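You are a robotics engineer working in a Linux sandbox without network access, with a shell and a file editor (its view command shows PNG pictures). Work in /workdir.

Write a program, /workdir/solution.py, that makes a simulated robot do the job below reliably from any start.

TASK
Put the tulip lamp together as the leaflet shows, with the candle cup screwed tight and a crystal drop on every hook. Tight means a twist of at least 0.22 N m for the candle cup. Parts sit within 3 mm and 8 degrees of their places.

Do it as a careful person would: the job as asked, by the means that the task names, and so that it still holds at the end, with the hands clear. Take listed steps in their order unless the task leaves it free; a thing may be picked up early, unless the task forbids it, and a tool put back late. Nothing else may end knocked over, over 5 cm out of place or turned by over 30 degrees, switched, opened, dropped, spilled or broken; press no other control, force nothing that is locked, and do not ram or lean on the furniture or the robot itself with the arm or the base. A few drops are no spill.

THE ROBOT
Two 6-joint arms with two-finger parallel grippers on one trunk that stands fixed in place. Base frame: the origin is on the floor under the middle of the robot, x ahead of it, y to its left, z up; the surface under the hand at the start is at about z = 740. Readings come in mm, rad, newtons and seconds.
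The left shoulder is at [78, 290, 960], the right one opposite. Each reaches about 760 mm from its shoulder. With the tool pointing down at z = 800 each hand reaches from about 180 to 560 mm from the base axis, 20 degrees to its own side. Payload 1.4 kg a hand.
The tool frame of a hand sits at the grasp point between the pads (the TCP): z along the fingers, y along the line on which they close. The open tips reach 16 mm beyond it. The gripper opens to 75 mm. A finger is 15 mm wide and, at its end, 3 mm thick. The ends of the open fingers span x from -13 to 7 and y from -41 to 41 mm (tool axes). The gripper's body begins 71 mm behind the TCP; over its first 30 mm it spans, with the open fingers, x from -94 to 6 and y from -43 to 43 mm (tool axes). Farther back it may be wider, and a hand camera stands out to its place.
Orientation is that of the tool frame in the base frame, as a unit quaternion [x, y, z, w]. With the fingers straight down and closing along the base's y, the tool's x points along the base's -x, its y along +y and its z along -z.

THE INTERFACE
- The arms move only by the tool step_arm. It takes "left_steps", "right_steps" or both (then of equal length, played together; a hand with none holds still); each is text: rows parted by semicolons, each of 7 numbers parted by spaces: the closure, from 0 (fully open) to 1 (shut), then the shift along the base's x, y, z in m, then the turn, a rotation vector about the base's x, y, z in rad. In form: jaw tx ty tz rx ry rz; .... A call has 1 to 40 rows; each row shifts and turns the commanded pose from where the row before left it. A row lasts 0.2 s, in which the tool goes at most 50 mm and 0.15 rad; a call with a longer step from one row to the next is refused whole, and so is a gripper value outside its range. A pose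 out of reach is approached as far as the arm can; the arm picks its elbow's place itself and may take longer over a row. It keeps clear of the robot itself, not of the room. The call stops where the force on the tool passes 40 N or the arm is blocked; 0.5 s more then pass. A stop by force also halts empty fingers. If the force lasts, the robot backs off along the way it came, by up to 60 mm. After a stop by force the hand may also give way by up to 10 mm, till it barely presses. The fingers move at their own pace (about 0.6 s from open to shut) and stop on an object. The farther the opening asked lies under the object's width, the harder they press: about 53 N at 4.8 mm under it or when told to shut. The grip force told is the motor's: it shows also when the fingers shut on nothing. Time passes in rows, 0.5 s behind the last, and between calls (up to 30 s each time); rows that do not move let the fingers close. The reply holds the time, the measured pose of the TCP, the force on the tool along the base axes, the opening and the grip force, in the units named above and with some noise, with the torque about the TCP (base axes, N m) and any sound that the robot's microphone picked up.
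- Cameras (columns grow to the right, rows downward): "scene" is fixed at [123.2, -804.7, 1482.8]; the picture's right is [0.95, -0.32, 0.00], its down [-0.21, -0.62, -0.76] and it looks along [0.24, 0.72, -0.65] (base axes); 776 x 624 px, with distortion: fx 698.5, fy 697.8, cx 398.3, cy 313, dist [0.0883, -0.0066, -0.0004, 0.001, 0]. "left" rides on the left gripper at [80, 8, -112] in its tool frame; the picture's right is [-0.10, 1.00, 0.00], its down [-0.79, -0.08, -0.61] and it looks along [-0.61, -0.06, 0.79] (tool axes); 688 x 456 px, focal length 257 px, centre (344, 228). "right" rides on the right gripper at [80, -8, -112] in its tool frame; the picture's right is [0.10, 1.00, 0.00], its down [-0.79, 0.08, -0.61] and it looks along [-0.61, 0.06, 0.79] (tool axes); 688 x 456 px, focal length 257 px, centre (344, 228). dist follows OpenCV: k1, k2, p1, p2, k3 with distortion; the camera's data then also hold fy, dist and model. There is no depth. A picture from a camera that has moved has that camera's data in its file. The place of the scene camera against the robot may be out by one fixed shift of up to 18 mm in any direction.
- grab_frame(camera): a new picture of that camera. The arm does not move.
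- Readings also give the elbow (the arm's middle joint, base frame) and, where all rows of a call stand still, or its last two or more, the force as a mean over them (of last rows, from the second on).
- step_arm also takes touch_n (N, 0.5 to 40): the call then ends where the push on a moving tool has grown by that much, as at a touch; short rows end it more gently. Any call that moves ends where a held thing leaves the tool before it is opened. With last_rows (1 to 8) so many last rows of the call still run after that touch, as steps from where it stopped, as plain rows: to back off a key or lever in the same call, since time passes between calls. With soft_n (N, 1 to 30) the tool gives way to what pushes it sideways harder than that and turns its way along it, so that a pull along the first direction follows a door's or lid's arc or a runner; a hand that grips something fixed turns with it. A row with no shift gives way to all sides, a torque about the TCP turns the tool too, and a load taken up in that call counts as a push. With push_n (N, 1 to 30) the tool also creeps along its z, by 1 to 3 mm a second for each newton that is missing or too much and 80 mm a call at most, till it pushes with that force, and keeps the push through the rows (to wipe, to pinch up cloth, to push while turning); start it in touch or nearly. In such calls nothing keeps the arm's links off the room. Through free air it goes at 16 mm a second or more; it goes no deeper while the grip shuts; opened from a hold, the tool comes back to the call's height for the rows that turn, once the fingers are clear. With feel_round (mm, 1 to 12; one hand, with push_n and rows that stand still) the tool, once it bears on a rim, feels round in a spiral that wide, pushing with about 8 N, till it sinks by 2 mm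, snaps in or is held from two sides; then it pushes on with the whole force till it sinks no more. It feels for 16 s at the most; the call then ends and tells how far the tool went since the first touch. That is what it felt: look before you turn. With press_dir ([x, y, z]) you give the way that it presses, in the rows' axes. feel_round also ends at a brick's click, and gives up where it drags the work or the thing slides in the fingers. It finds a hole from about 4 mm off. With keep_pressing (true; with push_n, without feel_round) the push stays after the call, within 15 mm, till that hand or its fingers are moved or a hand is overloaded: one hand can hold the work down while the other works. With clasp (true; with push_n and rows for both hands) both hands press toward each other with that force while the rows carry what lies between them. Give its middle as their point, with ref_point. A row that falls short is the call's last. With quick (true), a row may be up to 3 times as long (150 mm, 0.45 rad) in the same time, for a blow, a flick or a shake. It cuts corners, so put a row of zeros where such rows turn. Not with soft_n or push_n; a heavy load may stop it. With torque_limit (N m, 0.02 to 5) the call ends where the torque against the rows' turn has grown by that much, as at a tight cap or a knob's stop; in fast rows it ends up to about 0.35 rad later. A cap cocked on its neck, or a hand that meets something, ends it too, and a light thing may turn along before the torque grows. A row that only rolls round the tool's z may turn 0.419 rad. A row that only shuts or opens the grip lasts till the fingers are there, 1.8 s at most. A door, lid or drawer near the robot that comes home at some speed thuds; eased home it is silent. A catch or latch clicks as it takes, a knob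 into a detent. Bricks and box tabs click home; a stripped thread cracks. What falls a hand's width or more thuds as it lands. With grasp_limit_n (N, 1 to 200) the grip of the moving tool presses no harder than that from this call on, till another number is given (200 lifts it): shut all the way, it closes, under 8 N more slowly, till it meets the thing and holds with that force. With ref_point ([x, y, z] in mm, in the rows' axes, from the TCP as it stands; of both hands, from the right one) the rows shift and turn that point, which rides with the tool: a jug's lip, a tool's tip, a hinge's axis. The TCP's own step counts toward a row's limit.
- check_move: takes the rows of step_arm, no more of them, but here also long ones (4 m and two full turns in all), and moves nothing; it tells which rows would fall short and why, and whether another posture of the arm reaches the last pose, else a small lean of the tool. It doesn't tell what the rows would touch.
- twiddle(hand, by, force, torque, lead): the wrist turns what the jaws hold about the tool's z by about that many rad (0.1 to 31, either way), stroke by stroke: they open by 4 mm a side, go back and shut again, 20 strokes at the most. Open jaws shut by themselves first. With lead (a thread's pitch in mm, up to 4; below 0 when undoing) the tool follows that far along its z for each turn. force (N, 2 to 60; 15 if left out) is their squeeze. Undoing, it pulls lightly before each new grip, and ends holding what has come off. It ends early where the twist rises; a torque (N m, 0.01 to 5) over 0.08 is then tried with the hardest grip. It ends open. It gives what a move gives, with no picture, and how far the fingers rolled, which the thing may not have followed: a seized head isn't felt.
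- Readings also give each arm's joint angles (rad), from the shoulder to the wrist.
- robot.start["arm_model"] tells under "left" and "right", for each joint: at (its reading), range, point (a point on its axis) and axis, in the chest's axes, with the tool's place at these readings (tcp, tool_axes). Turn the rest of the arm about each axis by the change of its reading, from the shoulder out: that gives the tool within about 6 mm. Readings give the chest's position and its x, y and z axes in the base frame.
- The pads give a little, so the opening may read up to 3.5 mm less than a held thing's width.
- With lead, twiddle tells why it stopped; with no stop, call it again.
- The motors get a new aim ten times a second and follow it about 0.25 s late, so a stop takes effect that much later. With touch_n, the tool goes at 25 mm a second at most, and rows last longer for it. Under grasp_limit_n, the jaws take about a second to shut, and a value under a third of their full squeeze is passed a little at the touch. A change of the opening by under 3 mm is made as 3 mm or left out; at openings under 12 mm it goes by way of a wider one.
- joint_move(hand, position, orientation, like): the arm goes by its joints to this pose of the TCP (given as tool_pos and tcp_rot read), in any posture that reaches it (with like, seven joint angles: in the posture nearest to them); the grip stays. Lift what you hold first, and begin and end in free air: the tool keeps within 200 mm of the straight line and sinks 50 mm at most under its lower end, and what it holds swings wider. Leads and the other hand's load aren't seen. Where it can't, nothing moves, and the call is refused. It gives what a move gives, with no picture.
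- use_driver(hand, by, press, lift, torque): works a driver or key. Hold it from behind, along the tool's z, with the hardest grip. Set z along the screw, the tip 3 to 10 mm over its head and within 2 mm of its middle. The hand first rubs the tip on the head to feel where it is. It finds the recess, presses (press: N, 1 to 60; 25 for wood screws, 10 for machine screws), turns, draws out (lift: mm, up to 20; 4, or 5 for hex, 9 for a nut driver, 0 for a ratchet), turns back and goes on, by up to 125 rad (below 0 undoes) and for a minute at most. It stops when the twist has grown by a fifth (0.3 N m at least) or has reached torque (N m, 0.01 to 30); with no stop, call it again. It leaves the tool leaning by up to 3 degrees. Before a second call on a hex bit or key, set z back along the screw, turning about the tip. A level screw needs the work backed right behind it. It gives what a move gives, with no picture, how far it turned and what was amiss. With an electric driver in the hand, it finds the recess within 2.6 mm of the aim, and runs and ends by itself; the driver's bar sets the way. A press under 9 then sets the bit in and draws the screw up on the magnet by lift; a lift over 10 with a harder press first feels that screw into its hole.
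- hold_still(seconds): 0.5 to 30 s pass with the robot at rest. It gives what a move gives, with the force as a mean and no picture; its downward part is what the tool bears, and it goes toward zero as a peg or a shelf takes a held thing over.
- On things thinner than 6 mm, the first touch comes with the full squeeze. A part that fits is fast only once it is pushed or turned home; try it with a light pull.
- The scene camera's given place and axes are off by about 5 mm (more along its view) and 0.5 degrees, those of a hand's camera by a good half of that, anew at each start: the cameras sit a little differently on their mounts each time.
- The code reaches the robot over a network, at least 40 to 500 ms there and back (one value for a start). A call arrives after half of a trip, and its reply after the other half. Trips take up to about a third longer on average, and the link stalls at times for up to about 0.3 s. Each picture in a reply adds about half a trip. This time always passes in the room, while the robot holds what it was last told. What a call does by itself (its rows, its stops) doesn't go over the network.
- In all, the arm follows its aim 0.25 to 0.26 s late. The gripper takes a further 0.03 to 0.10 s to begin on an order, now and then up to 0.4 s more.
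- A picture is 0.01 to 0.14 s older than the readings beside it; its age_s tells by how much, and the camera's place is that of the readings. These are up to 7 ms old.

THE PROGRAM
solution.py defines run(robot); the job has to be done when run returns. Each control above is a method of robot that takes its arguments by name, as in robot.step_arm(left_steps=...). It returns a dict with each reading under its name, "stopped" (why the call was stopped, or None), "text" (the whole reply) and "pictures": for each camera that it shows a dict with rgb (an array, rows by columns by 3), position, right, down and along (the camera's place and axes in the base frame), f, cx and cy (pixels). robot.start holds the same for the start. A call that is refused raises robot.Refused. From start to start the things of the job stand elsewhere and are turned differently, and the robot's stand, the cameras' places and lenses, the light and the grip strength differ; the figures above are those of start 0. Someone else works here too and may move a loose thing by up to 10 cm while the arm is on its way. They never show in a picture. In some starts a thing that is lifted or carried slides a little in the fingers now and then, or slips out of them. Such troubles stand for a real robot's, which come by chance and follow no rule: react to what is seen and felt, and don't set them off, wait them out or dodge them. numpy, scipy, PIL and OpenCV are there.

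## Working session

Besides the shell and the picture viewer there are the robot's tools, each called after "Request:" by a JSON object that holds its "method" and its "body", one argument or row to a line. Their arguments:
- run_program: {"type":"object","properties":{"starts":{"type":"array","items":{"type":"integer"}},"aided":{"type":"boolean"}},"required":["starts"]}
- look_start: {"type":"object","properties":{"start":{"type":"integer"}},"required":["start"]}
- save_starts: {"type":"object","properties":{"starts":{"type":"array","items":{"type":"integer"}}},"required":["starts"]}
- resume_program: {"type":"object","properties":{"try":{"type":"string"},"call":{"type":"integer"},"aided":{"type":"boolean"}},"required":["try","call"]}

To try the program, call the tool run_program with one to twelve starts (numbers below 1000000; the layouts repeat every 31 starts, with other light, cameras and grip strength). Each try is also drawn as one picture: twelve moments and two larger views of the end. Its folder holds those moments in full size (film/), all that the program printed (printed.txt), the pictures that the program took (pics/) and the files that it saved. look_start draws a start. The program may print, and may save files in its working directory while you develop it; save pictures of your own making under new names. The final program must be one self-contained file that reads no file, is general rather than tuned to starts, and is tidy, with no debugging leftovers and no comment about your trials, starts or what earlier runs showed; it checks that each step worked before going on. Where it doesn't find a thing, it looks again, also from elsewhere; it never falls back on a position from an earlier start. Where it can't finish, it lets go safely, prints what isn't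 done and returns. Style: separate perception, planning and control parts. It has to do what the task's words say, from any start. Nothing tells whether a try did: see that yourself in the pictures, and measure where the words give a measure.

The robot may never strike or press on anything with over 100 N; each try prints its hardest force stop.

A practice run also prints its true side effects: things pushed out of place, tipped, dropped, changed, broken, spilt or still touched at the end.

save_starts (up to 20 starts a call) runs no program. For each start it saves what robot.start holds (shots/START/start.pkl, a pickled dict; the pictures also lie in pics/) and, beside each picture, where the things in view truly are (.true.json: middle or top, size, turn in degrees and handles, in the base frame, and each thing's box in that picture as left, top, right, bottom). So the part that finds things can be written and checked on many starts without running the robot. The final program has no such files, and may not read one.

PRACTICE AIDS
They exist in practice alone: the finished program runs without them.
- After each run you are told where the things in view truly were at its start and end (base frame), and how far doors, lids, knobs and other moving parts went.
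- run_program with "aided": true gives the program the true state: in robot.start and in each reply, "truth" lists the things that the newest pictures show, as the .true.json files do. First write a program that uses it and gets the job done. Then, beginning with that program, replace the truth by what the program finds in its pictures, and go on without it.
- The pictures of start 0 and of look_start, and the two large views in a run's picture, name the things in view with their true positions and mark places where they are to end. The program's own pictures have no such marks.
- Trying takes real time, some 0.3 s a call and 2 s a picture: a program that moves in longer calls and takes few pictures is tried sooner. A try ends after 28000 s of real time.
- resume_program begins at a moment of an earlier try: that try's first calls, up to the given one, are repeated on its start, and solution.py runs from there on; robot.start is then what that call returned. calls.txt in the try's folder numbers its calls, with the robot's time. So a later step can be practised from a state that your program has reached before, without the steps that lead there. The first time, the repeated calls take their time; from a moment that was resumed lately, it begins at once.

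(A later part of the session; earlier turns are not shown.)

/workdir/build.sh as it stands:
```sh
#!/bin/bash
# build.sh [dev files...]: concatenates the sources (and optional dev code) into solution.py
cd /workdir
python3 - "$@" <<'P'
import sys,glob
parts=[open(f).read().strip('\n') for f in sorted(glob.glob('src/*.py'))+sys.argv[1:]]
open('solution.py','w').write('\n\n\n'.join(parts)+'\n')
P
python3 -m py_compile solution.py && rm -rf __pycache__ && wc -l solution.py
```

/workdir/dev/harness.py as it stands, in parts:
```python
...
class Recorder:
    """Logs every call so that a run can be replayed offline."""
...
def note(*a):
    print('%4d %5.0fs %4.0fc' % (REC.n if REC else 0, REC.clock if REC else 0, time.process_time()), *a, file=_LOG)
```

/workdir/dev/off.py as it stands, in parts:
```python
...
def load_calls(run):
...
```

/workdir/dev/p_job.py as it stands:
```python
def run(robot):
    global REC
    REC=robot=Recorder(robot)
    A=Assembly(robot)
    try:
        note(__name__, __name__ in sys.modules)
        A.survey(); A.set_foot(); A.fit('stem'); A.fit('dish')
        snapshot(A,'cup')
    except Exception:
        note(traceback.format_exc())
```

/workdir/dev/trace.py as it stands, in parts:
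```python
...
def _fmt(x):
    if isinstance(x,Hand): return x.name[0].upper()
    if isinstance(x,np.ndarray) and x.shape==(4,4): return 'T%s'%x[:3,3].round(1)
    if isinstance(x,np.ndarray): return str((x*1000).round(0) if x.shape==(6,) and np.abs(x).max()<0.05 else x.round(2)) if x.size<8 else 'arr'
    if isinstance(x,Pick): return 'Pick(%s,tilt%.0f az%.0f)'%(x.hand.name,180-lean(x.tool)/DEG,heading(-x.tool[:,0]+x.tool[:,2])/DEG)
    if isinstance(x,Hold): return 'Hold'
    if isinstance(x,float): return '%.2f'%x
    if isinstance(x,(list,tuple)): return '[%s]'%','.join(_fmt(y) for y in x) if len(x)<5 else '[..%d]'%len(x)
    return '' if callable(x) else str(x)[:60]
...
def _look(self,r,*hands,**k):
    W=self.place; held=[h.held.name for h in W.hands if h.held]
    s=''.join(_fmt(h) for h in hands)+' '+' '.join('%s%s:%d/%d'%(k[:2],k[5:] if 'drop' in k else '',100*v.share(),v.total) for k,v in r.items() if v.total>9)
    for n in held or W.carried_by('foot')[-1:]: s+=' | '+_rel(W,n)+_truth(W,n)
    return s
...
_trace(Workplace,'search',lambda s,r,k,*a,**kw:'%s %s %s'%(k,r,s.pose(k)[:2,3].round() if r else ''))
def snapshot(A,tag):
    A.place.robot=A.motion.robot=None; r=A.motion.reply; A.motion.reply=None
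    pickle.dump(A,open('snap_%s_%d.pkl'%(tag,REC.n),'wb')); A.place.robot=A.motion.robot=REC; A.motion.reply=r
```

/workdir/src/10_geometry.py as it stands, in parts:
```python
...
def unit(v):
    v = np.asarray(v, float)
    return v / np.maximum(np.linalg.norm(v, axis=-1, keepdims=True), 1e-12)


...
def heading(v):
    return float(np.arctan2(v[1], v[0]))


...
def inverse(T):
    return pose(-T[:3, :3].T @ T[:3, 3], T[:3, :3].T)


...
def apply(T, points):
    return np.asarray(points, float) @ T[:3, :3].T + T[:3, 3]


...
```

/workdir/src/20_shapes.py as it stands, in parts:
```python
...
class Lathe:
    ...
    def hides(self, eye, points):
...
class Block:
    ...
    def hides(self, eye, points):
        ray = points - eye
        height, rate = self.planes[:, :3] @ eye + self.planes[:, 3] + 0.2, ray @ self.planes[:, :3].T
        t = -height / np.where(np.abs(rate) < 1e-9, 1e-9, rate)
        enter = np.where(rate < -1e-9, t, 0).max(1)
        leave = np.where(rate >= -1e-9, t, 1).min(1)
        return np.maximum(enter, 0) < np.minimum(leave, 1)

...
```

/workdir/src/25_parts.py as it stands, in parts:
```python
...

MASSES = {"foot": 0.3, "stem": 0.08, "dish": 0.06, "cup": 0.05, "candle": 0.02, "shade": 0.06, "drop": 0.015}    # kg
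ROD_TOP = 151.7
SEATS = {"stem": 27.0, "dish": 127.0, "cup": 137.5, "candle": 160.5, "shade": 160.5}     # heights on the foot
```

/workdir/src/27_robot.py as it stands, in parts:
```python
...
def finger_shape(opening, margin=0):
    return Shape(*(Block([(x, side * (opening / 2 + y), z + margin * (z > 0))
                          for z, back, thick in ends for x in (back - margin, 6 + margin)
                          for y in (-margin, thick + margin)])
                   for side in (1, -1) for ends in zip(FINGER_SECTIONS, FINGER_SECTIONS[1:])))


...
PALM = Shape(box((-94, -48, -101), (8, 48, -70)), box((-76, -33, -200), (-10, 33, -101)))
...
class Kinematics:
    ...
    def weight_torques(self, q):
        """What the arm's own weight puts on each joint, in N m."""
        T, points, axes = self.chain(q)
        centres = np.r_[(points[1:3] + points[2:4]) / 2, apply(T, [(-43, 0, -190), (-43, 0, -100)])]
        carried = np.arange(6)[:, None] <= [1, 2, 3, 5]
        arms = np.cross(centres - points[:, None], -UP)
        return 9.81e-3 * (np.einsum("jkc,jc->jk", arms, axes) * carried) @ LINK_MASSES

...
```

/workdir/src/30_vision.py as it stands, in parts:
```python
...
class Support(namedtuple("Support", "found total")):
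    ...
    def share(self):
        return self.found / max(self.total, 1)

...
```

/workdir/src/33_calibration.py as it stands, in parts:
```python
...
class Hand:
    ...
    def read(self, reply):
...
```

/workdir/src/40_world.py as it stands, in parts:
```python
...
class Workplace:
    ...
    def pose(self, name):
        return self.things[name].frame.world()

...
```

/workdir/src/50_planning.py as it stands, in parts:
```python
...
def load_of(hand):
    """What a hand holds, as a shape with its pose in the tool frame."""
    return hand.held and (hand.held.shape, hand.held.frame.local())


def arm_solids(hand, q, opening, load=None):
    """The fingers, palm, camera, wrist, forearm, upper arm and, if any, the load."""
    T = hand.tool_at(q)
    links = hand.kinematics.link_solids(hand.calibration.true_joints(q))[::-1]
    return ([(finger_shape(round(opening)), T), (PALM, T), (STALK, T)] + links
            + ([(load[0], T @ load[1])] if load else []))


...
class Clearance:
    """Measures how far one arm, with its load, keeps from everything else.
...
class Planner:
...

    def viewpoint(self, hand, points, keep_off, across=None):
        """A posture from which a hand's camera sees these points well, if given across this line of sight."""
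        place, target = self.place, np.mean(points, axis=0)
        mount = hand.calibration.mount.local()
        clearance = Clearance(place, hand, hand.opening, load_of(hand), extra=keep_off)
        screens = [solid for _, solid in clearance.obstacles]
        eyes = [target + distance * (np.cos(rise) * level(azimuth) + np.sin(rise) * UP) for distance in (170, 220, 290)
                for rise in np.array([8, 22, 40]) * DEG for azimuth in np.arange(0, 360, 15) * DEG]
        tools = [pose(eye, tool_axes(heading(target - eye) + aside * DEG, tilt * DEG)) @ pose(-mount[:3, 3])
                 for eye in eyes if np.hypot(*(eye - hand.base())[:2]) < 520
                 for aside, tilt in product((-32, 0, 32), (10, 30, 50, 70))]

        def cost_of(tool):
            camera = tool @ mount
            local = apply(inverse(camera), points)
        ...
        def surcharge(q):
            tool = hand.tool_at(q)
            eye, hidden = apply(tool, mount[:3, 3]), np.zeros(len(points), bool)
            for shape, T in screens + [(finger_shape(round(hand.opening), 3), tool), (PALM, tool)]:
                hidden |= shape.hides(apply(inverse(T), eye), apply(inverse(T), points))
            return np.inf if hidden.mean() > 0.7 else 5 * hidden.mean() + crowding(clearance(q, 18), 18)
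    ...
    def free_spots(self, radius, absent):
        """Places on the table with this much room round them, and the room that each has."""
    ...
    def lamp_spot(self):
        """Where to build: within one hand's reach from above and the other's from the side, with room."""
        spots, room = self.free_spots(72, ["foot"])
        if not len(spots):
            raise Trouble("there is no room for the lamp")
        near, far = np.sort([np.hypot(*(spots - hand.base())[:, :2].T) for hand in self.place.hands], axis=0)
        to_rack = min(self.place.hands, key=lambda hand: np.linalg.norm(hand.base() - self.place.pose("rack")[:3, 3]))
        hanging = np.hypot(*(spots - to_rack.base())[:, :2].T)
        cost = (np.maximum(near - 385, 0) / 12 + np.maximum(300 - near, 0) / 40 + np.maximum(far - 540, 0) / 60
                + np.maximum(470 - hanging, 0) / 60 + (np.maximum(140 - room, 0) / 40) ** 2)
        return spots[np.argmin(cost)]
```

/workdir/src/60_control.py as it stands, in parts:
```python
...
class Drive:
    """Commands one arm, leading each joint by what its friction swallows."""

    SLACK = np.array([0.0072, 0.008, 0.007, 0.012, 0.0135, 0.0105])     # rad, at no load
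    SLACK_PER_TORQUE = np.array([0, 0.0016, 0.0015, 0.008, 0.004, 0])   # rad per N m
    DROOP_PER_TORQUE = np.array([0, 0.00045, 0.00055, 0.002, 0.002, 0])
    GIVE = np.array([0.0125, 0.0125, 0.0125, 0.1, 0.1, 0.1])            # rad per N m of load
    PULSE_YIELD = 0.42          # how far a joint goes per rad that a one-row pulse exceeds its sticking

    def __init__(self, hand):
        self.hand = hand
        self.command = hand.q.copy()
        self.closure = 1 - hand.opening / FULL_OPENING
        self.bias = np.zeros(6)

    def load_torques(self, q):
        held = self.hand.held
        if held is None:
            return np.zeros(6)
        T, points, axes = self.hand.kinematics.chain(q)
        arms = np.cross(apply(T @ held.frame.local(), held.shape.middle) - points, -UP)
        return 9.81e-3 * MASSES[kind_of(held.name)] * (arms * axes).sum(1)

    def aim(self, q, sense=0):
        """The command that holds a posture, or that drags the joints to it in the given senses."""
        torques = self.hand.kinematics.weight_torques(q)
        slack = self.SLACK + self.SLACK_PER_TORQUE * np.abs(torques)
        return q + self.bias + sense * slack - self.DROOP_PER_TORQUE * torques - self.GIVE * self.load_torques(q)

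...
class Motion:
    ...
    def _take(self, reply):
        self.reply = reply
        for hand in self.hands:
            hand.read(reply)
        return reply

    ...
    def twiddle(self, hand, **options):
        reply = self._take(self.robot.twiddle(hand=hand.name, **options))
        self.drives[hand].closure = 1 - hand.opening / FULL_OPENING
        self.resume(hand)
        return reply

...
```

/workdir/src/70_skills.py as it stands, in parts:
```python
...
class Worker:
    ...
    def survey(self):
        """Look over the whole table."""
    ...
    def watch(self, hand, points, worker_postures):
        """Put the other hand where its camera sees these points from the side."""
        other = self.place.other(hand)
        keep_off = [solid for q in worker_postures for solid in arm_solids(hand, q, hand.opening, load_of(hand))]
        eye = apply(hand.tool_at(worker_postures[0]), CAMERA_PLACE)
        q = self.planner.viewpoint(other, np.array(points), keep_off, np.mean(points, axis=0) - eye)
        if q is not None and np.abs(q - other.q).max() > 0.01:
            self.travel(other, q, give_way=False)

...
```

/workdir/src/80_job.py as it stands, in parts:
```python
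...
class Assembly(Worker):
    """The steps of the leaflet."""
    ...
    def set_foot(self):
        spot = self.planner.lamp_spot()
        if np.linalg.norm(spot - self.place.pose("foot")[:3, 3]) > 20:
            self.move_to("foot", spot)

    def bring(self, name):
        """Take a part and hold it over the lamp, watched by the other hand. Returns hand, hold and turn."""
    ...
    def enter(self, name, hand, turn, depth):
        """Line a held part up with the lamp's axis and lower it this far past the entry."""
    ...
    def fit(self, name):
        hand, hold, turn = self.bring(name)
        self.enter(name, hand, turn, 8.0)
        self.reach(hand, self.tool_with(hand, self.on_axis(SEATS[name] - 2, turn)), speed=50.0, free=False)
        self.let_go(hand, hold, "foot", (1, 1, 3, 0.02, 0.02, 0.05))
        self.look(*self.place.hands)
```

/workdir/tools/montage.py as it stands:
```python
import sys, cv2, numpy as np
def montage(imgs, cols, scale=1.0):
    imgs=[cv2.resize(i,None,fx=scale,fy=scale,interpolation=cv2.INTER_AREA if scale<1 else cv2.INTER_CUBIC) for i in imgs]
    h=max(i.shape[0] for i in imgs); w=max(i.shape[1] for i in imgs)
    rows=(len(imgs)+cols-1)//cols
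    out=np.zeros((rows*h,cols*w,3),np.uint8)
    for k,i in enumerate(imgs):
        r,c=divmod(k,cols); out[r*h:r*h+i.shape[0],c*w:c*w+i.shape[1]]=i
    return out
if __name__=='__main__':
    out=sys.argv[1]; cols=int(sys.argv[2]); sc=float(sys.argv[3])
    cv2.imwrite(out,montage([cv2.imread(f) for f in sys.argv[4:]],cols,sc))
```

```bash
cd /workdir; cut -c1-210 runs/015_start0/log.txt; ls runs/015_start0
```

```text
   0     0s    0c <run_path> False
   0     0s    0c survey
   1     2s    1c  jaws L (0,) -> 0.0
   1     2s    1c  park L
   2     5s    1c   follow L miss[-0.7  1.1 -1.2] q[-6  2  3 -1 -1 -8] bias[-2  1  1 -1  0 -3] load[0 0 0 0] F[0 0 0] 
   3     7s    1c  jaws R (0,) -> 0.0
   3     7s    1c  park R
   4    10s    1c   follow R miss[ 0.2 -1.  -2. ] q[-3  1  7 -8  0 -7] bias[-1  0  2 -3  0 -2] load[0 0 0 0] F[-1  1  0] 
   5    14s    1c  follow L miss[ 2.4 -2.2 -0.7] q[ 2 11 -9 -3 -1  4] bias[-1  5 -2 -2 -1 -1] load[0 0 0 0] F[ 0  0 -1] 
   7    17s    1c  follow L miss[-1.3  0.1  1.8] q[-2 -4 -2  6 -3  2] bias[-2  3 -2  0 -2  0] load[0 0 0 0] F[0 0 0] 
   9    20s    1c  follow L miss[-0.1 -0.6 -0.4] q[ 3 -3  4 -3  3  6] bias[-1  2 -1 -1  0  2] load[0 0 0 0] F[0 0 0] 
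  11    24s    1c  follow L miss[ 0.7  0.4 -0.2] q[ 0  1  0 -2 -1 -5] bias[-1  3 -1 -2 -1  0] load[0 0 0 0] F[-1  0  0] 
  13    28s    1c  follow R miss[-0.1 -0.8  0.9] q[-2 -2 -1  3  0 -3] bias[-2  0  2 -2  0 -3] load[0 0 0 0] F[ 0  0 -1] 
  15    31s    1c  follow R miss[1.3 2.  1.7] q[  6   8 -18  12   1   5] bias[ 0  3 -3  2  0 -1] load[0 0 0 0] F[-1  0 -1] 
  17    34s    1c  follow R miss[-1.3  0.2 -1. ] q[ 1 -3  7 -1  2  5] bias[ 0  2 -1  2  1  0] load[0 0 0 0] F[1 0 1] 
  19    38s    1c  follow R miss[ 0.  -1.7 -0.2] q[ -7   1   0  -2  -2 -11] bias[-2  2 -1  2  1 -4] load[0 0 0 0] F[0 1 0] 
  21    38s    4c  search foot True [503.  49.]
  21    38s    4c  search shade True [545. 203.]
  21    38s    4c  search dish True [275.  36.]
  21    38s    7c  search rack True [ 405. -224.]
  21    38s   12c  search leaflet True [ 644. -336.]
  21    38s   12c  search stem True [266. 220.]
  21    38s   12c  search cup True [421. 187.]
  21    38s   14c  search block True [359. 346.]
  21    38s   14c  search candle True [252. 343.]
  21    38s   16c set_foot
  21    38s   16c  move_to foot [ 260. -135.  740.]
  21    38s   16c   pick_up foot 
  21    38s   17c    approach foot Pick(left,tilt30 az-34)
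  22    56s   17c     jaws L (45,) -> 44.3
  23    60s   17c     follow L miss[ 2.5  4.7 -0.4] q[-12  -2   6  -6  -6  -6] bias[-5  2  1 -4 -1 -2] load[0 0 0 0] F[ 2 -2  1] 
  24    60s   17c     look L fo:64/361 sh:56/132 ra:58/89 le:52/84 dr1:63/40 dr2:64/38 dr3:60/35 dr4:73/35 dr5:75/34 dr6:77/31
  25    63s   17c     follow L miss[-0.5 -0.8  1. ] q[ 2  1 -7  9  0  1] bias[-5  2 -2  0 -1 -2] load[0 0 0 0] F[-1  0  0] 
  26    63s   17c     look L fo:66/421 sh:44/126 ra:56/69 le:60/68 dr1:64/39 dr2:62/38 dr3:62/36 dr4:64/41 dr5:68/10
  27    66s   17c     follow L miss[-1.3  0.   1.7] q[ 2 -7  5  1  2 -1] bias[-5  0  0  0 -1 -2] load[0 0 0 0] F[2 0 0] 
  27    66s   17c     trim L True 0.69
  28    67s   17c    jaws L (0,) -> 7.3
  29    69s   17c    follow L miss[ 7.3 -6.2 20.1] q[  3 -27 -19  -9  -2   1] bias[-5 -6 -5 -3 -1 -2] load[141  94  22   2] F[ 0 -1 -8] 
  30    69s   18c    look L fo:69/401 sh:42/134 ra:56/74 le:56/73 dr1:73/40 dr2:63/38 dr3:69/33 dr4:76/41 dr5:78/18 | foot[0. 0. 0.] lean0.0 TRUE c[0. 0.] z6.0 t3 ft3
  31    75s   18c   follow L miss[ 2.5 -4.   6.6] q[  1  -8  -7 -10   8   2] bias[-5 -8 -7 -7 -1 -1] load[136  96  25   2] F[ 0 -1 -6] 
  32    75s   18c   look L fo:73/403 ra:57/119 le:73/96 dr1:48/41 dr2:53/38 dr3:50/37 dr4:72/58 dr5:69/45 dr6:54/35 | foot[0. 0. 0.] lean0.0 TRUE c[0. 0.] z21.0 t2 ft2
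  33    78s   18c   follow L miss[ 1.  -0.5 -2.2] q[ -1   0  13 -22   1  -2] bias[-5 -8 -7 -7 -1 -1] load[137  95  25   3] F[-1  1  0] 
  33    78s   18c   let_go L Hold None None
  34    79s   18c    jaws L (45,) -> 45.4
  36    83s   18c    follow L miss[-3.5  3.3 -7.3] q[ 5  6 12  3  5  4] bias[-5 -6 -3 -6 -1 -1] load[0 0 0 0] F[0 1 0] 
  37    83s   18c   look L fo:65/305 ra:53/127 le:69/86 dr1:39/39 dr2:52/39 dr3:51/38 dr4:69/58 dr5:63/45 dr6:51/30
  37    83s   18c fit stem
  37    83s   18c  bring stem
  37    83s   18c   pick_up stem 
  37    83s   19c    approach stem Pick(right,tilt40 az87)
  38    86s   19c     jaws R (68,) -> 67.4
  38    86s   19c     park L
  39    92s   19c      follow L miss[-0.5 -1.4 -1.3] q[ 0 13 -5 11 -6  2] bias[-5 -2 -5 -2 -3 -1] load[0 0 0 0] F[-1  0  0] 
  40    97s   20c     follow R miss[1.6 1.4 1.5] q[ -1   6 -18  15   3   5] bias[-3  4 -6  7  2 -2] load[0 0 0 0] F[-2 -2  0] 
  41    97s   20c     look R st:72/165 cu:71/180 bl:71/49 ca:63/13
  42   100s   20c     follow R miss[-2.1 -0.1 -1.3] q[ 3  1  4 -2  0  4] bias[-1  4 -5  7  2 -1] load[0 0 0 0] F[-1 -2  0] 
  43   100s   20c     look R st:77/186 cu:77/130 bl:63/50
  44   102s   20c     follow R miss[ 0.  -0.7  1.2] q[-1 -5  4  0 -2 -2] bias[-2  3 -4  7  2 -1] load[0 0 0 0] F[-1 -1  0] 
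  44   102s   20c     trim R True 0.24
  45   104s   20c    jaws R (0,) -> 38.0
  46   106s   20c    follow R miss[3.2 3.7 3. ] q[ -2   3 -12  -6   0   1] bias[-2  4 -8  5  2 -1] load[42 26  8  2] F[ 0 -1 -2] 
  47   106s   20c    look R st:76/166 cu:73/108 bl:72/66 | stem[  3.6 350.4  28.8] lean0.6 TRUE c[  8. 349.] z28.0 t1 ft0
  48   111s   20c   follow R miss[-2.2  2.5 -1.3] q[  4 -11  18 -18 -13   1] bias[ 0  0 -3  0 -3  0] load[18 23  4  4] F[-1  0 -2] 
  48   111s   20c   watch R [[ 258.9 -134.5  866.7],[ 258.9 -134.5  881.7],[ 258.9 -134.5  897.7],[ 258.9 -134.5  911.7]] [[ 0.4 -0.3  2.2  0.9  1.  -1. ],[ 0.4 -0.   2.6  0.2  1.  -1. ]]
  49   117s   22c    follow L miss[-3.6  1.9 -5.3] q[ 7  2 12 -1  5  3] bias[-3 -1 -1 -2 -2  0] load[0 0 0 0] F[ 0  0 -1] 
  49   117s   22c  enter stem R 1.05 8.00
  51   117s   23c   look LR fo:68/319 sh:47/128 di:53/106 ra:45/111 le:54/124 st:79/209 cu:71/90 dr1:18/38 dr2:34/38 dr3:32/34 dr4:53/39 dr5:56/36 dr6:52/38 | stem[  1.6  -4.1 174.2] lean1.7 TRUE c[ 3. -1.] z17
  52   121s   23c   follow R miss[ 0.5  1.2 -1.2] q[  0   0   8 -13  -5   1] bias[ 0  0  0 -5 -4  0] load[18 24  4  4] F[1 0 0] 
  54   121s   23c   look LR fo:69/324 sh:45/130 di:58/97 ra:42/111 le:57/124 st:73/215 cu:69/91 dr1:14/38 dr2:33/38 dr3:38/34 dr4:53/39 dr5:54/36 dr6:44/38 | stem[ -0.6  -1.9 159.3] lean0.4 TRUE c[0. 0.] z160.0
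  55   124s   23c    nudge [-12.   -7.4] [ 1.4 -0.6 -0.2 -7.6 -1.6 -0.7]
  56   126s   23c    nudge [-6.  -4.1] [-2.2  0.6  0.6 -7.1 -3.7 -0.8]
  57   127s   23c    nudge [ 0.8 -3.2] [ 1.2 -0.1 -0.7  1.6 -7.3 -1.1]
  58   129s   23c    nudge [0.2 5.7] [ 1.8 -0.2  0.6 -0.7  4.3  1.7]
  59   130s   23c    nudge [-0.1  3.8] [-1.4 -0.1  0.4 -0.   1.9 -0.2]
  59   130s   23c   trim R True 0.09
  61   130s   24c   look LR fo:66/313 sh:45/130 di:59/100 ra:43/111 le:57/123 st:77/213 cu:76/91 dr1:18/38 dr2:31/38 dr3:39/34 dr4:55/39 dr5:53/36 dr6:40/38 | stem[  2.3   0.9 160.4] lean0.4 TRUE c[2. 2.] z161.
  61   130s   24c   trim R True 0.23
  62   135s   24c   follow R miss[-0.9 -0.1 -1. ] q[ 0 -1  5 -2 -3 -1] bias[ 0  0  0 -8 -4  0] load[18 22  3  4] F[ 0  1 -1] 
  64   135s   25c   look LR fo:70/364 sh:42/129 di:52/85 ra:33/128 le:58/123 st:73/217 cu:76/91 dr1:18/38 dr2:32/38 dr3:37/34 dr4:38/73 dr5:67/36 dr6:48/38 | stem[ -0.9  -1.4 143.6] lean3.7 TRUE c[2. 2.] z143.0
  65   142s   25c  follow R miss[ 1.3 -0.7 -4.7] q[ -2  15  12 -32   3  -6] bias[ 0  0  0 -8 -4  0] load[18 18  4  5] F[-2 -5 12] 
  65   142s   25c  let_go R Hold foot [..6]
  66   143s   25c   jaws R (68,) -> 67.8
  68   147s   25c   follow R miss[-2.6 -0.  -0.1] q[ 5 -6  4  5  3  5] bias[ 1 -2  1 -6 -3  2] load[0 0 0 0] F[ 0  0 -1] 
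  70   147s   26c  look LR fo:68/475 sh:68/46 di:59/51 ra:36/160 le:55/126 st:58/295 bl:48/24 dr1:27/45 dr2:16/38 dr3:31/34 dr4:56/100 dr5:49/91 | stem[-0.7  0.6 27.8] lean1.0 TRUE c[0. 1.] z30.0 t0 ft0
  70   147s   26c fit dish
  70   147s   26c  bring dish
  70   147s   26c   pick_up dish 
  70   147s   29c    approach dish Pick(right,tilt0 az125)
  71   154s   29c     jaws R (48,) -> 47.9
  71   154s   29c     park L
  72   158s   29c      follow L miss[-1.7  0.7  0.7] q[ -6  -3   0   6  -1 -10] bias[-5 -2 -1  0 -2 -3] load[0 0 0 0] F[0 0 0] 
  73   162s   29c     follow R miss[ 0.8 -2.7 -1.3] q[-3  6 -2  6  5  5] bias[ 0 -1  1 -4 -1  4] load[0 0 0 0] F[-1  0  0] 
  74   162s   29c     look R fo:78/119 di:65/276 cu:70/122 bl:75/26 | stem[-0.7  0.6 27.8] lean1.0 TRUE c[0. 1.] z30.0 t0 ft0
  75   165s   29c     follow R miss[-0.1 -2.  -0.7] q[0 2 2 4 5 1] bias[ 0  0  1 -2 -1  4] load[0 0 0 0] F[-1 -1  0] 
  76   165s   29c     look R fo:58/106 di:62/311 cu:63/64 bl:72/43 | stem[-0.7  0.6 27.8] lean1.1 TRUE c[0. 1.] z30.0 t0 ft0
  77   168s   29c     follow R miss[-0.2  1.1 -1.8] q[  4   3   4 -11   4  -2] bias[ 0  1  3 -6 -1  4] load[0 0 0 0] F[0 0 0] 
  77   168s   29c     trim R True 1.06
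  78   169s   29c    jaws R (0,) -> 30.4
  79   172s   29c    follow R miss[ 0.5 -0.1  0.9] q[-1 -3  0  1  0  0] bias[ 0  0  3 -6 -1  4] load[22 11 -2 -2] F[ 2  2 -1] 
  80   172s   29c    look R fo:75/127 di:66/272 cu:72/88 bl:67/45 | dish[ 16.1 171.1  27.8] lean1.5 TRUE c[ 19. 170.] z30.0 t0 ft0
  81   178s   30c   follow R miss[-0.9 -1.1  0.1] q[-4  1  0  6 -4 -2] bias[-1  1  3 -4 -1  3] load[14 11 -4  0] F[ 0  0 -1] 
  81   178s   30c   watch R [[ 258.5 -133.9  866.7],[ 258.5 -133.9  881.7],[ 258.5 -133.9  897.7],[ 258.5 -133.9  911.7]] [[0.6 0.2 1.8 1.3 1.6 0.2],[0.6 0.2 1.9 1.1 1.6 0.2]]
  81   178s   31c  enter dish R -0.49 8.00
  83   178s   32c   look LR fo:63/272 di:58/269 ra:62/117 le:61/80 st:44/52 cu:71/61 bl:77/75 ca:91/85 dr1:64/29 dr2:69/58 dr3:66/56 dr4:44/24 dr5:60/65 dr6:73/59 | dish[  2.5   1.1 174.6] lean0.1 TRUE c[2. 1.]
  84   183s   32c   follow R miss[ 0.3 -0.9  0.1] q[-1  0  0  1  3 -4] bias[-1  1  3 -3 -1  3] load[14 11 -4  0] F[-1  0 -1] 
  86   183s   32c   look LR fo:62/271 di:62/269 ra:63/119 le:59/77 st:71/30 cu:66/57 bl:76/75 ca:87/85 dr1:60/23 dr2:69/58 dr3:60/58 dr4:48/24 dr5:65/73 dr6:62/61 | dish[ -0.4   1.1 159. ] lean0.3 TRUE c[-1.  1
  87   186s   32c    nudge [-5.3  6.1] [ 0.9 -2.8  1.7 -6.5  3.9 -0.8]
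  88   187s   32c    nudge [-0.7  3.3] [ 0.9 -0.1  0.2  0.1  5.3  0.9]
  88   187s   32c   trim R True 0.26
  90   187s   32c   look LR fo:63/277 di:61/269 ra:63/118 le:59/77 st:59/37 cu:67/57 bl:78/75 ca:87/85 dr1:54/23 dr2:72/58 dr3:66/58 dr4:52/24 dr5:64/73 dr6:68/63 | dish[  1.2   0.6 158.4] lean0.8 TRUE c[1. 1.]
  90   187s   32c   trim R True 0.46
  91   191s   32c   follow R miss[-0.9 -1.  -1.4] q[-1  3  4  0  0 -1] bias[-1  1  3 -2 -1  3] load[14 10 -5  0] F[-1  0  0] 
  93   191s   33c   look LR fo:67/263 di:62/269 ra:62/117 le:58/75 st:60/20 cu:70/57 bl:77/75 ca:88/86 dr1:56/23 dr2:73/60 dr3:70/58 dr4:43/24 dr5:72/71 dr6:63/62 | dish[ -0.1  -0.5 145. ] lean2.4 TRUE c[0. 0.]
  94   195s   33c  follow R miss[-1.  -0.1 -3.1] q[  5   2  11 -12   4   1] bias[-1  1  3 -2 -1  3] load[14 10 -4  0] F[2 1 2] 
  94   195s   33c  let_go R Hold foot [..6]
  95   196s   33c   jaws R (48,) -> 48.3
  97   200s   33c   follow R miss[ 0.1  1.3 -0.4] q[ 3 -3  3 -7 -1  3] bias[-1  0  4 -5 -1  3] load[0 0 0 0] F[1 0 0] 
  99   200s   33c  look LR fo:64/248 di:63/279 ra:61/122 le:56/75 st:58/21 cu:69/57 bl:76/75 ca:88/85 dr1:61/23 dr2:62/58 dr3:66/56 dr4:38/24 dr5:72/69 dr6:66/59 | stem[-0.6  0.8 27.9] lean0.9 TRUE c[0. 1.] z30
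  99   200s   33c Traceback (most recent call last):
  File "solution.py", line 2079, in run
    snapshot(A,'cup')
    ~~~~~~~~^^^^^^^^^
  File "solution.py", line 2069, in snapshot
    pickle.dump(A,open('snap_%s_%d.pkl'%(tag,REC.n),'wb')); A.place.robot=A.motion.robot=REC; A.motion.reply=r
    ~~~~~~~~~~~^^^^^^^^^^^^^^^^^^^^^^^^^^^^^^^^^^^^^^^^^^^
_pickle.PicklingError: Can't pickle <class '<run_path>.Assembly'>: import of module '<run_path>' failed

calls.pkl
calls.txt
film
film.png
log.txt
pics
printed.txt
snap_cup_99.pkl
solution.py
```

View /workdir/runs/015_start0/film.png

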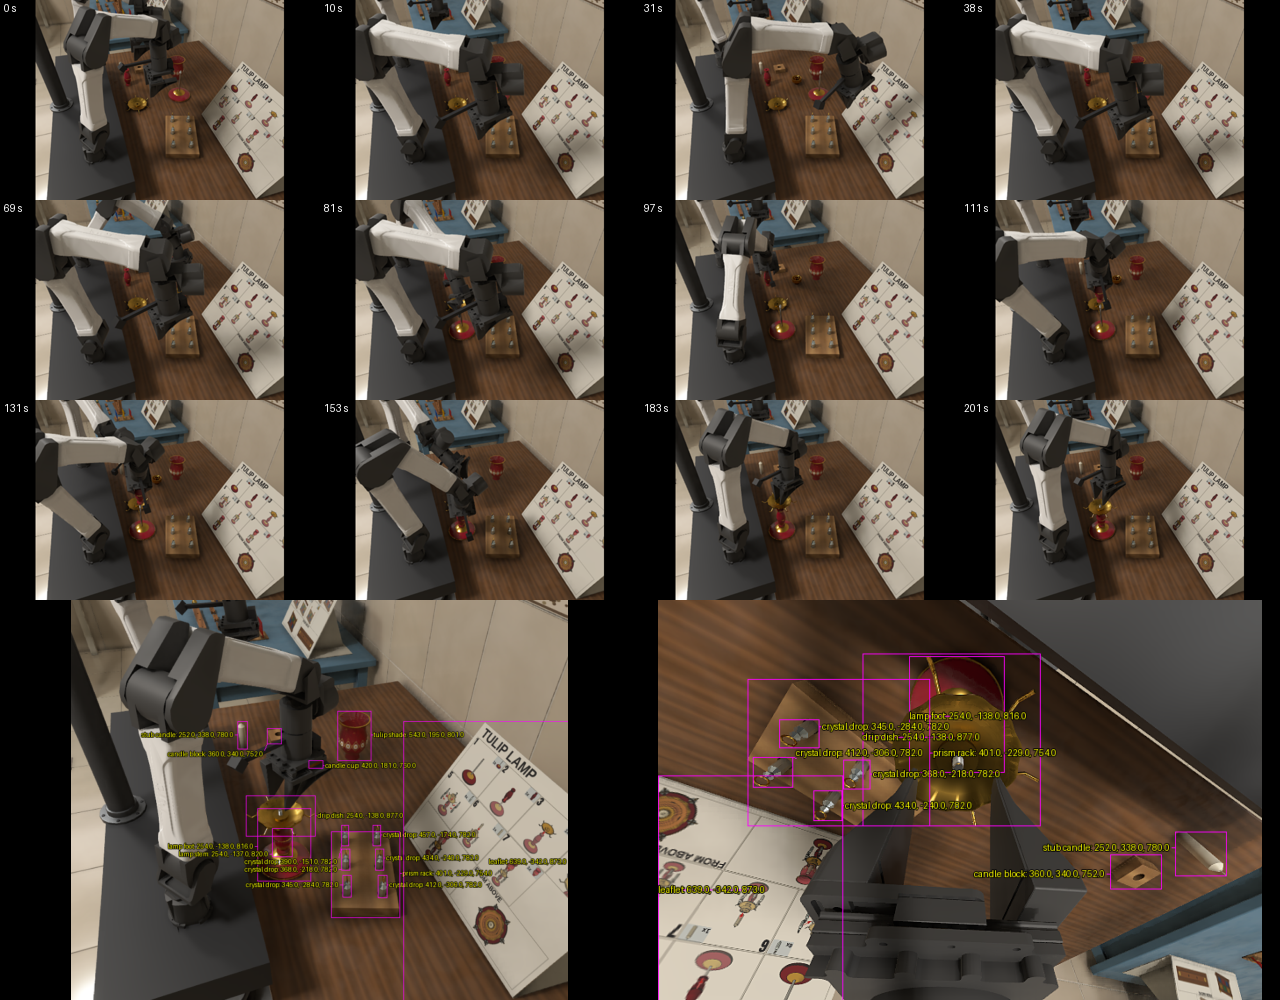

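```bash
cd /workdir
cat > dev/crop.py <<'E'
"crop.py run call_numbers... : crops of the pictures of these calls (flipped upright), around the lamp axis / given pixel"
exec(open('/workdir/dev/off.py').read())
run=sys.argv[1]; C={n:r for n,_,_,r in load_calls(run)}; ims=[]
z=float(sys.argv[2]); cols=int(sys.argv[3])
for a in sys.argv[4:]:
    n,*box=a.split(','); c,p=next(iter(C[int(n)]['pictures'].items())); im=cv2.imread(p['file'])
    if c!='scene': im=im[::-1,::-1]
    if box: x,y,r=map(int,box); im=cv2.getRectSubPix(np.ascontiguousarray(im),(2*r,2*r),(x,y))
    ims.append(np.clip(im*1.3,0,255).astype(np.uint8))
cv2.imwrite('/workdir/view/m.png',montage(ims,cols,z))
E
python3 dev/crop.py runs/015_start0 1.1 2 60 61 89 90
```

```text
(no output)
```

View /workdir/view/m.png

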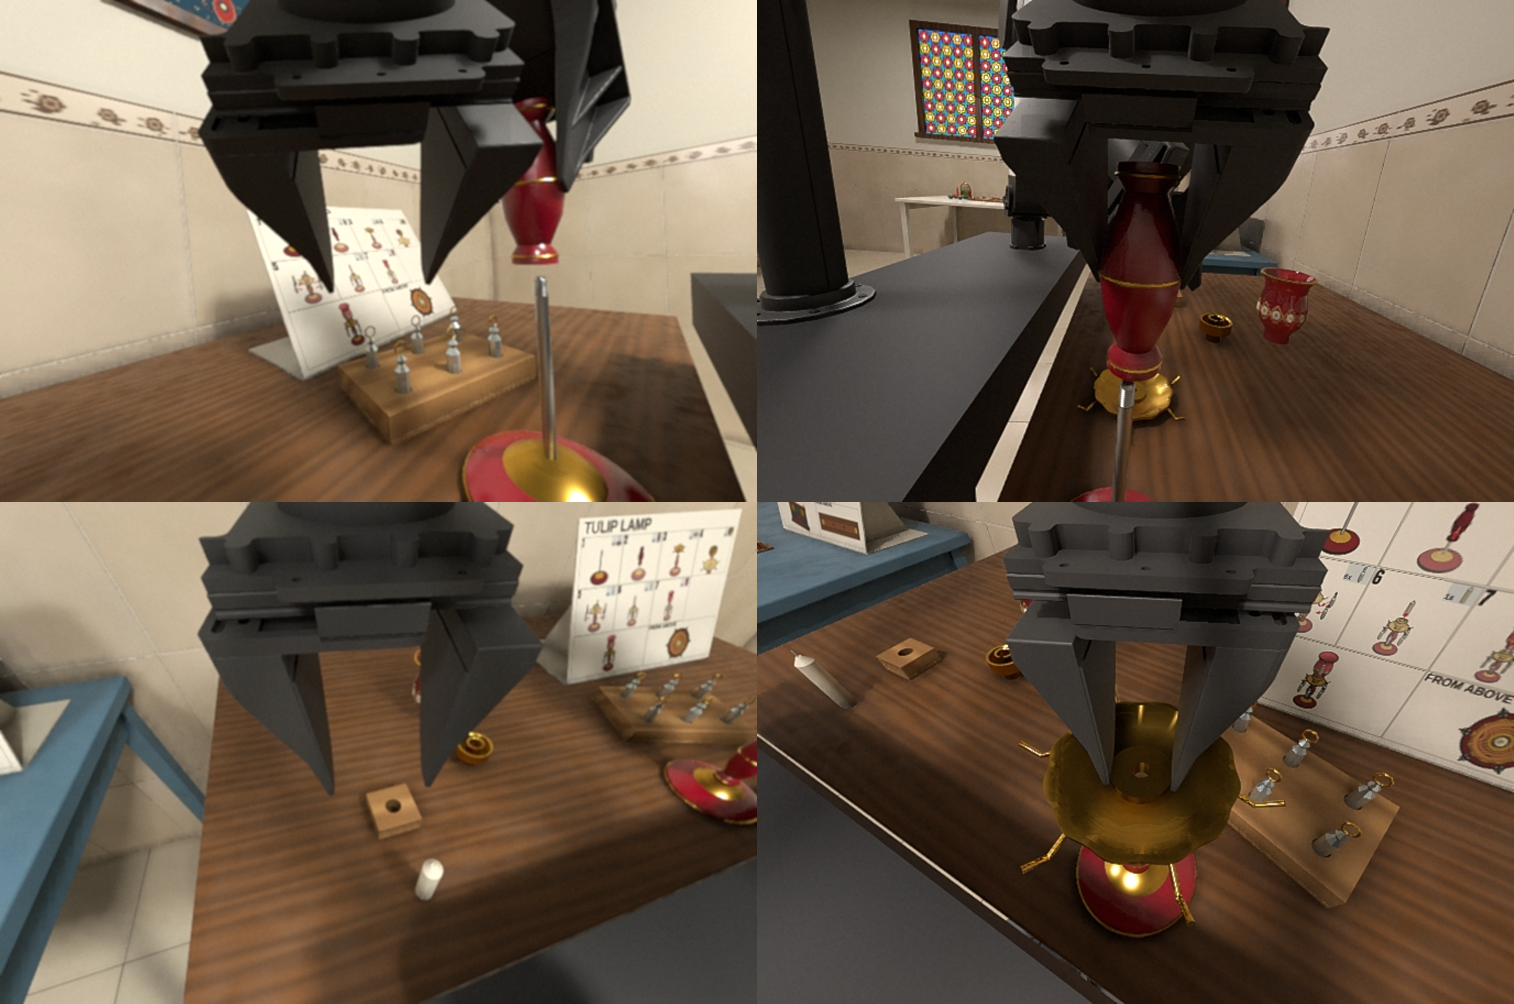

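```bash
cd /workdir; python3 - <<'E'
def sub(f,*pairs):
    s=open(f).read()
    for a,b in zip(pairs[::2],pairs[1::2]):
        assert s.count(a)==1,(f,a,s.count(a)); s=s.replace(a,b)
    open(f,'w').write(s)
open('tools/ed.py','w').write('''def sub(f,*pairs):
    s=open(f).read()
    for a,b in zip(pairs[::2],pairs[1::2]):
        assert s.count(a)==1,(f,a,s.count(a)); s=s.replace(a,b)
    open(f,'w').write(s)
''')
sub('src/25_parts.py','"foot": 0.3,','"foot": 0.7,','{"stem": 27.0, "dish": 127.0, "cup": 137.5, "candle": 160.5, "shade": 160.5}','{"stem": 30.0, "dish": 130.0, "cup": 140.5, "candle": 163.5, "shade": 163.5}')
sub('src/60_control.py','0.0125, 0.1, 0.1, 0.1]) ','0.0125, 0.05, 0.05, 0.05]) ',
'''        torques = self.hand.kinematics.weight_torques(q)
        slack = self.SLACK + self.SLACK_PER_TORQUE * np.abs(torques)
        return q + self.bias + sense * slack - self.DROOP_PER_TORQUE * torques - self.GIVE * self.load_torques(q)''',
'''        own, load = self.hand.kinematics.weight_torques(q), self.load_torques(q)
        slack = self.SLACK + self.SLACK_PER_TORQUE * np.abs(own + load)
        return q + self.bias + sense * slack - self.DROOP_PER_TORQUE * own - self.GIVE * load''')
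sub('src/50_planning.py','''def viewpoint(self, hand, points, keep_off, across=None):''','''def viewpoint(self, hand, points, beside, keep_off=(), across=None):''',
'''        clearance = Clearance(place, hand, hand.opening, load_of(hand), extra=keep_off)
        screens = [solid for _, solid in clearance.obstacles]
''','''        screens = [solid for _, solid in Clearance(place, hand, hand.opening, extra=beside).obstacles]
        clearance = Clearance(place, hand, hand.opening, load_of(hand), extra=beside + list(keep_off))
''',
'''            for shape, T in screens + [(finger_shape(round(hand.opening), 3), tool), (PALM, tool)]:
                hidden |= shape.hides(apply(inverse(T), eye), apply(inverse(T), points))''',
'''            fronts = points + 22 * unit(eye - points)
            for shape, T in screens + [(finger_shape(round(hand.opening), 3), tool), (PALM, tool)]:
                hidden |= shape.hides(apply(inverse(T), eye), apply(inverse(T), fronts))''',
'''self.free_spots(72, ["foot"])''','''self.free_spots(66, ["foot"])''',
'''np.maximum(470 - hanging, 0) / 60 + (np.maximum(140 - room, 0) / 40) ** 2)''','''np.maximum(450 - hanging, 0) / 15 + (np.maximum(130 - room, 0) / 45) ** 2)''')
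sub('src/70_skills.py','''        keep_off = [solid for q in worker_postures for solid in arm_solids(hand, q, hand.opening, load_of(hand))]
''','''        beside, *later = [arm_solids(hand, q, hand.opening, load_of(hand)) for q in worker_postures]
''','''np.array(points), keep_off, np.mean''','''np.array(points), beside, sum(later, []), np.mean''')
sub('dev/trace.py','''def snapshot(A,tag):
''','''import types
def _mod():
    m=types.ModuleType(__name__); m.__dict__.update(globals()); sys.modules[__name__]=m
def restore(robot,path):
    global REC
    _mod(); A=pickle.load(open('/workdir/runs/'+path,'rb')); REC=Recorder(robot,int(path.split('_')[-1][:-4]))
    A.place.robot=A.motion.robot=REC; A.motion.reply=robot.start; return A
def snapshot(A,tag):
    _mod()
''',"if isinstance(x,(list,tuple)): return '[%s]'%','.join(_fmt(y) for y in x) if len(x)<5 else '[..%d]'%len(x)","if isinstance(x,(list,tuple)): return '[..%d]'%len(x)",
"""s=''.join(_fmt(h) for h in hands)+' '+' '.join('%s%s:%d/%d'%(k[:2],k[5:] if 'drop' in k else '',100*v.share(),v.total) for k,v in r.items() if v.total>9)""",
"""s=''.join(_fmt(h) for h in hands)+' '+' '.join('%s%s:%d/%d'%(k[:2],k[5:] if 'drop' in k else '',100*v.share(),v.total) for k,v in r.items() if v.total>9 and (k in held or v.share()<0.33 or v.total>150))""")
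E
cat > dev/p_job.py <<'E'
def run(robot):
    global REC
    REC=robot=Recorder(robot)
    A=Assembly(robot)
    try:
        A.survey(); A.set_foot(); A.fit('stem'); A.fit('dish')
        snapshot(A,'cup')
        hand,hold,turn=A.bring('cup')
        snapshot(A,'cupover')
    except Exception:
        note(traceback.format_exc())
E
./build.sh dev/harness.py dev/trace.py dev/p_job.py
```

```text
2091 solution.py
```

Request:
{"method": "run_program", "body": {
  "starts": [27],
  "aided": true
}}

```text
start 27: the program ran to its end; ended at 227 s after 119 calls; force stops 0; side effects: ll cup is still touched; picture: runs/016_start27/film.png
truly, at the start (base frame, mm): lamp foot middle [483.0, 5.0, 816.0], turned 88.0 degrees; lamp stem middle [467.0, 171.0, 790.0], turned -31.0 degrees; drip dish middle [301.0, 69.0, 747.0], turned 39.0 degrees; crystal drop middle [480.0, -137.0, 782.0], turned -30.0 degrees; crystal drop middle [444.0, -197.0, 782.0], turned -30.0 degrees; crystal drop middle [409.0, -257.0, 782.0], turned -30.0 degrees; crystal drop middle [540.0, -172.0, 782.0], turned -30.0 degrees; crystal drop middle [505.0, -232.0, 782.0], turned -30.0 degrees; crystal drop middle [469.0, -293.0, 782.0], turned -30.0 degrees; stub candle middle [269.0, 395.0, 780.0], turned -68.0 degrees; tulip shade middle [645.0, 373.0, 801.0], turned 77.0 degrees; candle cup middle [353.0, 223.0, 760.0], turned 93.0 degrees; prism rack middle [475.0, -215.0, 754.0], turned -120.0 degrees; candle block middle [410.0, 440.0, 752.0], turned -90.0 degrees
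truly, at the end (base frame, mm): lamp foot middle [441.0, 317.0, 816.0], turned 118.0 degrees; lamp stem middle [441.0, 317.0, 820.0], turned -10.0 degrees; drip dish middle [441.0, 317.0, 877.0], turned -9.0 degrees; crystal drop middle [480.0, -137.0, 782.0], turned -30.0 degrees; crystal drop middle [444.0, -197.0, 782.0], turned -30.0 degrees; crystal drop middle [409.0, -257.0, 782.0], turned -30.0 degrees; crystal drop middle [540.0, -172.0, 782.0], turned -30.0 degrees; crystal drop middle [505.0, -232.0, 782.0], turned -30.0 degrees; crystal drop middle [469.0, -293.0, 782.0], turned -30.0 degrees; stub candle middle [269.0, 395.0, 780.0], turned -68.0 degrees; tulip shade middle [645.0, 373.0, 801.0], turned 77.0 degrees; candle cup middle [439.0, 318.0, 936.0], turned 102.0 degrees; candle block middle [410.0, 440.0, 752.0], turned -90.0 degrees
```

```bash
cd /workdir; grep -v -e 'follow' -e nudge -e jaws -e 'search' runs/016_start27/log.txt | cut -c1-190; ls runs/016_start27
```

```text
   0     0s    0c survey
   1     2s    1c  park L
   3     6s    1c  park R
  21    35s   17c set_foot
  21    35s   17c  move_to foot [440. 315. 740.]
  21    35s   17c   pick_up foot 
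  21    35s   18c    approach foot Pick(left,tilt30 az-31)
  24    57s   18c     look L fo:75/367
  26    60s   18c     look L fo:75/418
  28    63s   18c     trim L True 0.76
  31    67s   18c    look L fo:80/401 | foot[0. 0. 0.] lean0.0 TRUE c[0. 0.] z30.0 t1 ft1
  33    74s   19c   look L fo:76/402 | foot[0. 0. 0.] lean0.0 TRUE c[0. 0.] z27.0 t0 ft0
  34    76s   19c   let_go L Hold None None
  38    81s   19c   look L fo:67/341
  38    81s   19c fit stem
  38    81s   19c  bring stem
  38    81s   19c   pick_up stem 
  38    81s   20c    approach stem Pick(left,tilt40 az-21)
  41    87s   20c     look L fo:71/228 sh:58/193 st:72/161 dr3:28/17
  43    90s   20c     look L fo:71/155 st:81/189 dr1:21/33 dr2:18/20 dr3:28/17
  44    92s   20c     trim L True 1.08
  47    96s   21c    look L st:81/150 dr1:31/33 dr2:29/20 | stem[  15.6 -143.5   24.6] lean0.7 TRUE c[  20. -143.] z24.0 t2 ft0
  48   101s   21c   watch L [..4] [..2]
  49   106s   21c  enter stem L -0.86 8.00
  51   106s   21c   look LR fo:68/160 sh:49/262 st:70/197 | stem[ -2.6   3.4 169.7] lean1.7 TRUE c[0. 3.] z170.0 t2 ft0
  54   109s   22c   look LR fo:70/152 sh:48/274 st:70/199 | stem[  0.8   0.9 158.4] lean0.2 TRUE c[2. 0.] z160.0 t0 ft0
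  55   112s   22c   trim L True 0.34
  57   112s   22c   look LR fo:72/154 sh:51/275 st:70/198 | stem[  1.    0.2 158.1] lean0.4 TRUE c[2. 0.] z160.0 t0 ft0
  57   112s   22c   trim L True 0.14
  60   115s   22c   look LR fo:71/203 sh:50/267 st:75/200 | stem[ -1.2   0.1 144.8] lean1.6 TRUE c[2. 0.] z146.0 t2 ft0
  61   120s   22c  let_go L Hold foot [..6]
  66   125s   23c  look LR fo:76/297 sh:42/257 st:64/199 | stem[-0.1  0.4 27.6] lean0.1 TRUE c[0. 0.] z30.0 t0 ft0
  66   125s   23c fit dish
  66   125s   23c  bring dish
  66   125s   23c   pick_up dish 
  66   125s   24c    approach dish Pick(left,tilt0 az31)
  67   129s   24c     park R
  70   138s   25c     look L di:59/277 | stem[-0.1  0.4 27.6] lean0.1 TRUE c[0. 0.] z30.0 t0 ft0
  71   141s   27c    approach dish Pick(left,tilt0 az29)
  74   146s   27c     look L di:67/265 dr1:27/38 | stem[-0.3  0.4 27.9] lean0.2 TRUE c[0. 0.] z30.0 t0 ft0
  76   149s   28c     look L di:62/304 dr1:27/35 | stem[-0.4  0.4 28.1] lean0.1 TRUE c[0. 0.] z30.0 t0 ft0
  81   156s   28c     trim L True 0.76
  84   160s   28c    look L di:63/278 dr1:30/37 | dish[-146.4 -329.    28.9] lean1.1 TRUE c[-144. -329.] z26.0 t1 ft0
  85   166s   28c   watch L [..4] [..2]
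  86   172s   28c  enter dish L -2.44 8.00
  88   172s   29c   look LR fo:56/213 sh:51/257 di:52/447 | dish[  0.2   2.  174.2] lean0.4 TRUE c[1. 2.] z174.0 t1 ft0
  91   174s   29c   look LR fo:54/218 sh:47/259 di:47/490 cu:63/153 | dish[  1.3   2.1 156.5] lean0.4 TRUE c[1. 2.] z157.0 t1 ft0
  95   181s   29c   trim L True 0.21
  97   181s   30c   look LR fo:56/221 sh:46/261 di:49/487 cu:63/153 | dish[  1.4   0.4 156.3] lean1.7 TRUE c[1. 0.] z157.0 t1 ft0
  98   183s   30c   trim L True 0.09
 101   185s   30c   look LR fo:53/206 sh:49/253 di:48/498 cu:61/157 | dish[  0.3   0.1 144.1] lean2.0 TRUE c[0. 0.] z144.0 t2 ft0
 102   188s   30c  let_go L Hold foot [..6]
 107   193s   30c  look LR fo:51/187 sh:43/211 di:48/547 cu:63/151 | stem[-0.4  0.5 28.2] lean0.1 TRUE c[0. 0.] z30.0 t0 ft0
 107   193s   30c bring cup
 107   193s   30c  pick_up cup 
 107   193s   31c   approach cup Pick(left,tilt0 az-78)
 108   196s   31c    park R
 111   206s   32c    look L fo:69/218 le:24/24 st:32/58 cu:66/242 | stem[-0.5  0.5 28.2] lean0.1 TRUE c[0. 0.] z30.0 t0 ft0
 113   209s   32c    look L fo:72/250 cu:68/281 | stem[-0.4  0.5 28.2] lean0.1 TRUE c[0. 0.] z30.0 t0 ft0
 114   211s   32c    trim L True 0.35
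 117   214s   32c   look L fo:78/236 cu:74/267 | cup[-90.7 -93.1  29.2] lean0.7 TRUE c[-90. -94.] z30.0 t0 ft0
 118   220s   32c  watch L [..4] [..2]
calls.pkl
calls.txt
film
film.png
log.txt
pics
printed.txt
snap_cup_107.pkl
snap_cupover_119.pkl
solution.py
```

```bash
cd /workdir; cat > dev/p_res.py <<'E'
def run(robot):
    A=restore(robot,'016_start27/snap_cupover_119.pkl'); W=A.place; M=A.motion; hand=W.hands[0]
    try:
        turn=heading((inverse(W.pose('foot'))@W.pose('cup'))[:,0])
        try: A.enter('cup',hand,turn,5.0)
        except Trouble: pass
        snapshot(A,'cupon')
        for k in range(4):
            r=M.robot.twiddle(hand='left',by=3.14,force=15,torque=0.3,lead=1.5); M._take(r); note(hand.q, hand.opening, r['left_tool_pos'])
            r=M.robot.grab_frame(camera='right'); note([(t['name'],t['centre'],t['yaw'],t['tilt'],t['foot_top_z']) for t in r['truth'] if t['name'] in('candle cup','lamp foot','drip dish')])
    except Exception:
        note(traceback.format_exc())
E
./build.sh dev/harness.py dev/trace.py dev/p_res.py
```

```text
2092 solution.py
```

Request:
{"method": "resume_program", "body": {
  "try": "016_start27",
  "call": 119,
  "aided": true
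}}

```text
start 27: the program ran to its end; ended at 307 s after 16 calls; force stops 0; side effects: ll dish is still touched; picture: runs/017_start27/film.png
truly, at the start (base frame, mm): lamp foot middle [483.0, 5.0, 816.0], turned 88.0 degrees; lamp stem middle [467.0, 171.0, 790.0], turned -31.0 degrees; drip dish middle [301.0, 69.0, 747.0], turned 39.0 degrees; crystal drop middle [480.0, -137.0, 782.0], turned -30.0 degrees; crystal drop middle [444.0, -197.0, 782.0], turned -30.0 degrees; crystal drop middle [409.0, -257.0, 782.0], turned -30.0 degrees; crystal drop middle [540.0, -172.0, 782.0], turned -30.0 degrees; crystal drop middle [505.0, -232.0, 782.0], turned -30.0 degrees; crystal drop middle [469.0, -293.0, 782.0], turned -30.0 degrees; stub candle middle [269.0, 395.0, 780.0], turned -68.0 degrees; tulip shade middle [645.0, 373.0, 801.0], turned 77.0 degrees; candle cup middle [353.0, 223.0, 760.0], turned 93.0 degrees; prism rack middle [475.0, -215.0, 754.0], turned -120.0 degrees; candle block middle [410.0, 440.0, 752.0], turned -90.0 degrees
truly, at the end (base frame, mm): lamp foot middle [434.0, 326.0, 816.0], turned 105.0 degrees; lamp stem middle [434.0, 327.0, 820.0], turned -23.0 degrees; drip dish middle [435.0, 326.0, 878.0], turned -17.0 degrees; crystal drop middle [480.0, -137.0, 782.0], turned -30.0 degrees; crystal drop middle [444.0, -197.0, 782.0], turned -30.0 degrees; crystal drop middle [409.0, -257.0, 782.0], turned -30.0 degrees; crystal drop middle [540.0, -172.0, 782.0], turned -30.0 degrees; crystal drop middle [505.0, -232.0, 782.0], turned -30.0 degrees; crystal drop middle [469.0, -293.0, 782.0], turned -30.0 degrees; stub candle middle [269.0, 395.0, 780.0], turned -68.0 degrees; tulip shade middle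 [645.0, 373.0, 801.0], turned 77.0 degrees; candle cup middle [434.0, 326.0, 902.0], turned 126.0 degrees; candle block middle [410.0, 440.0, 752.0], turned -90.0 degrees
```

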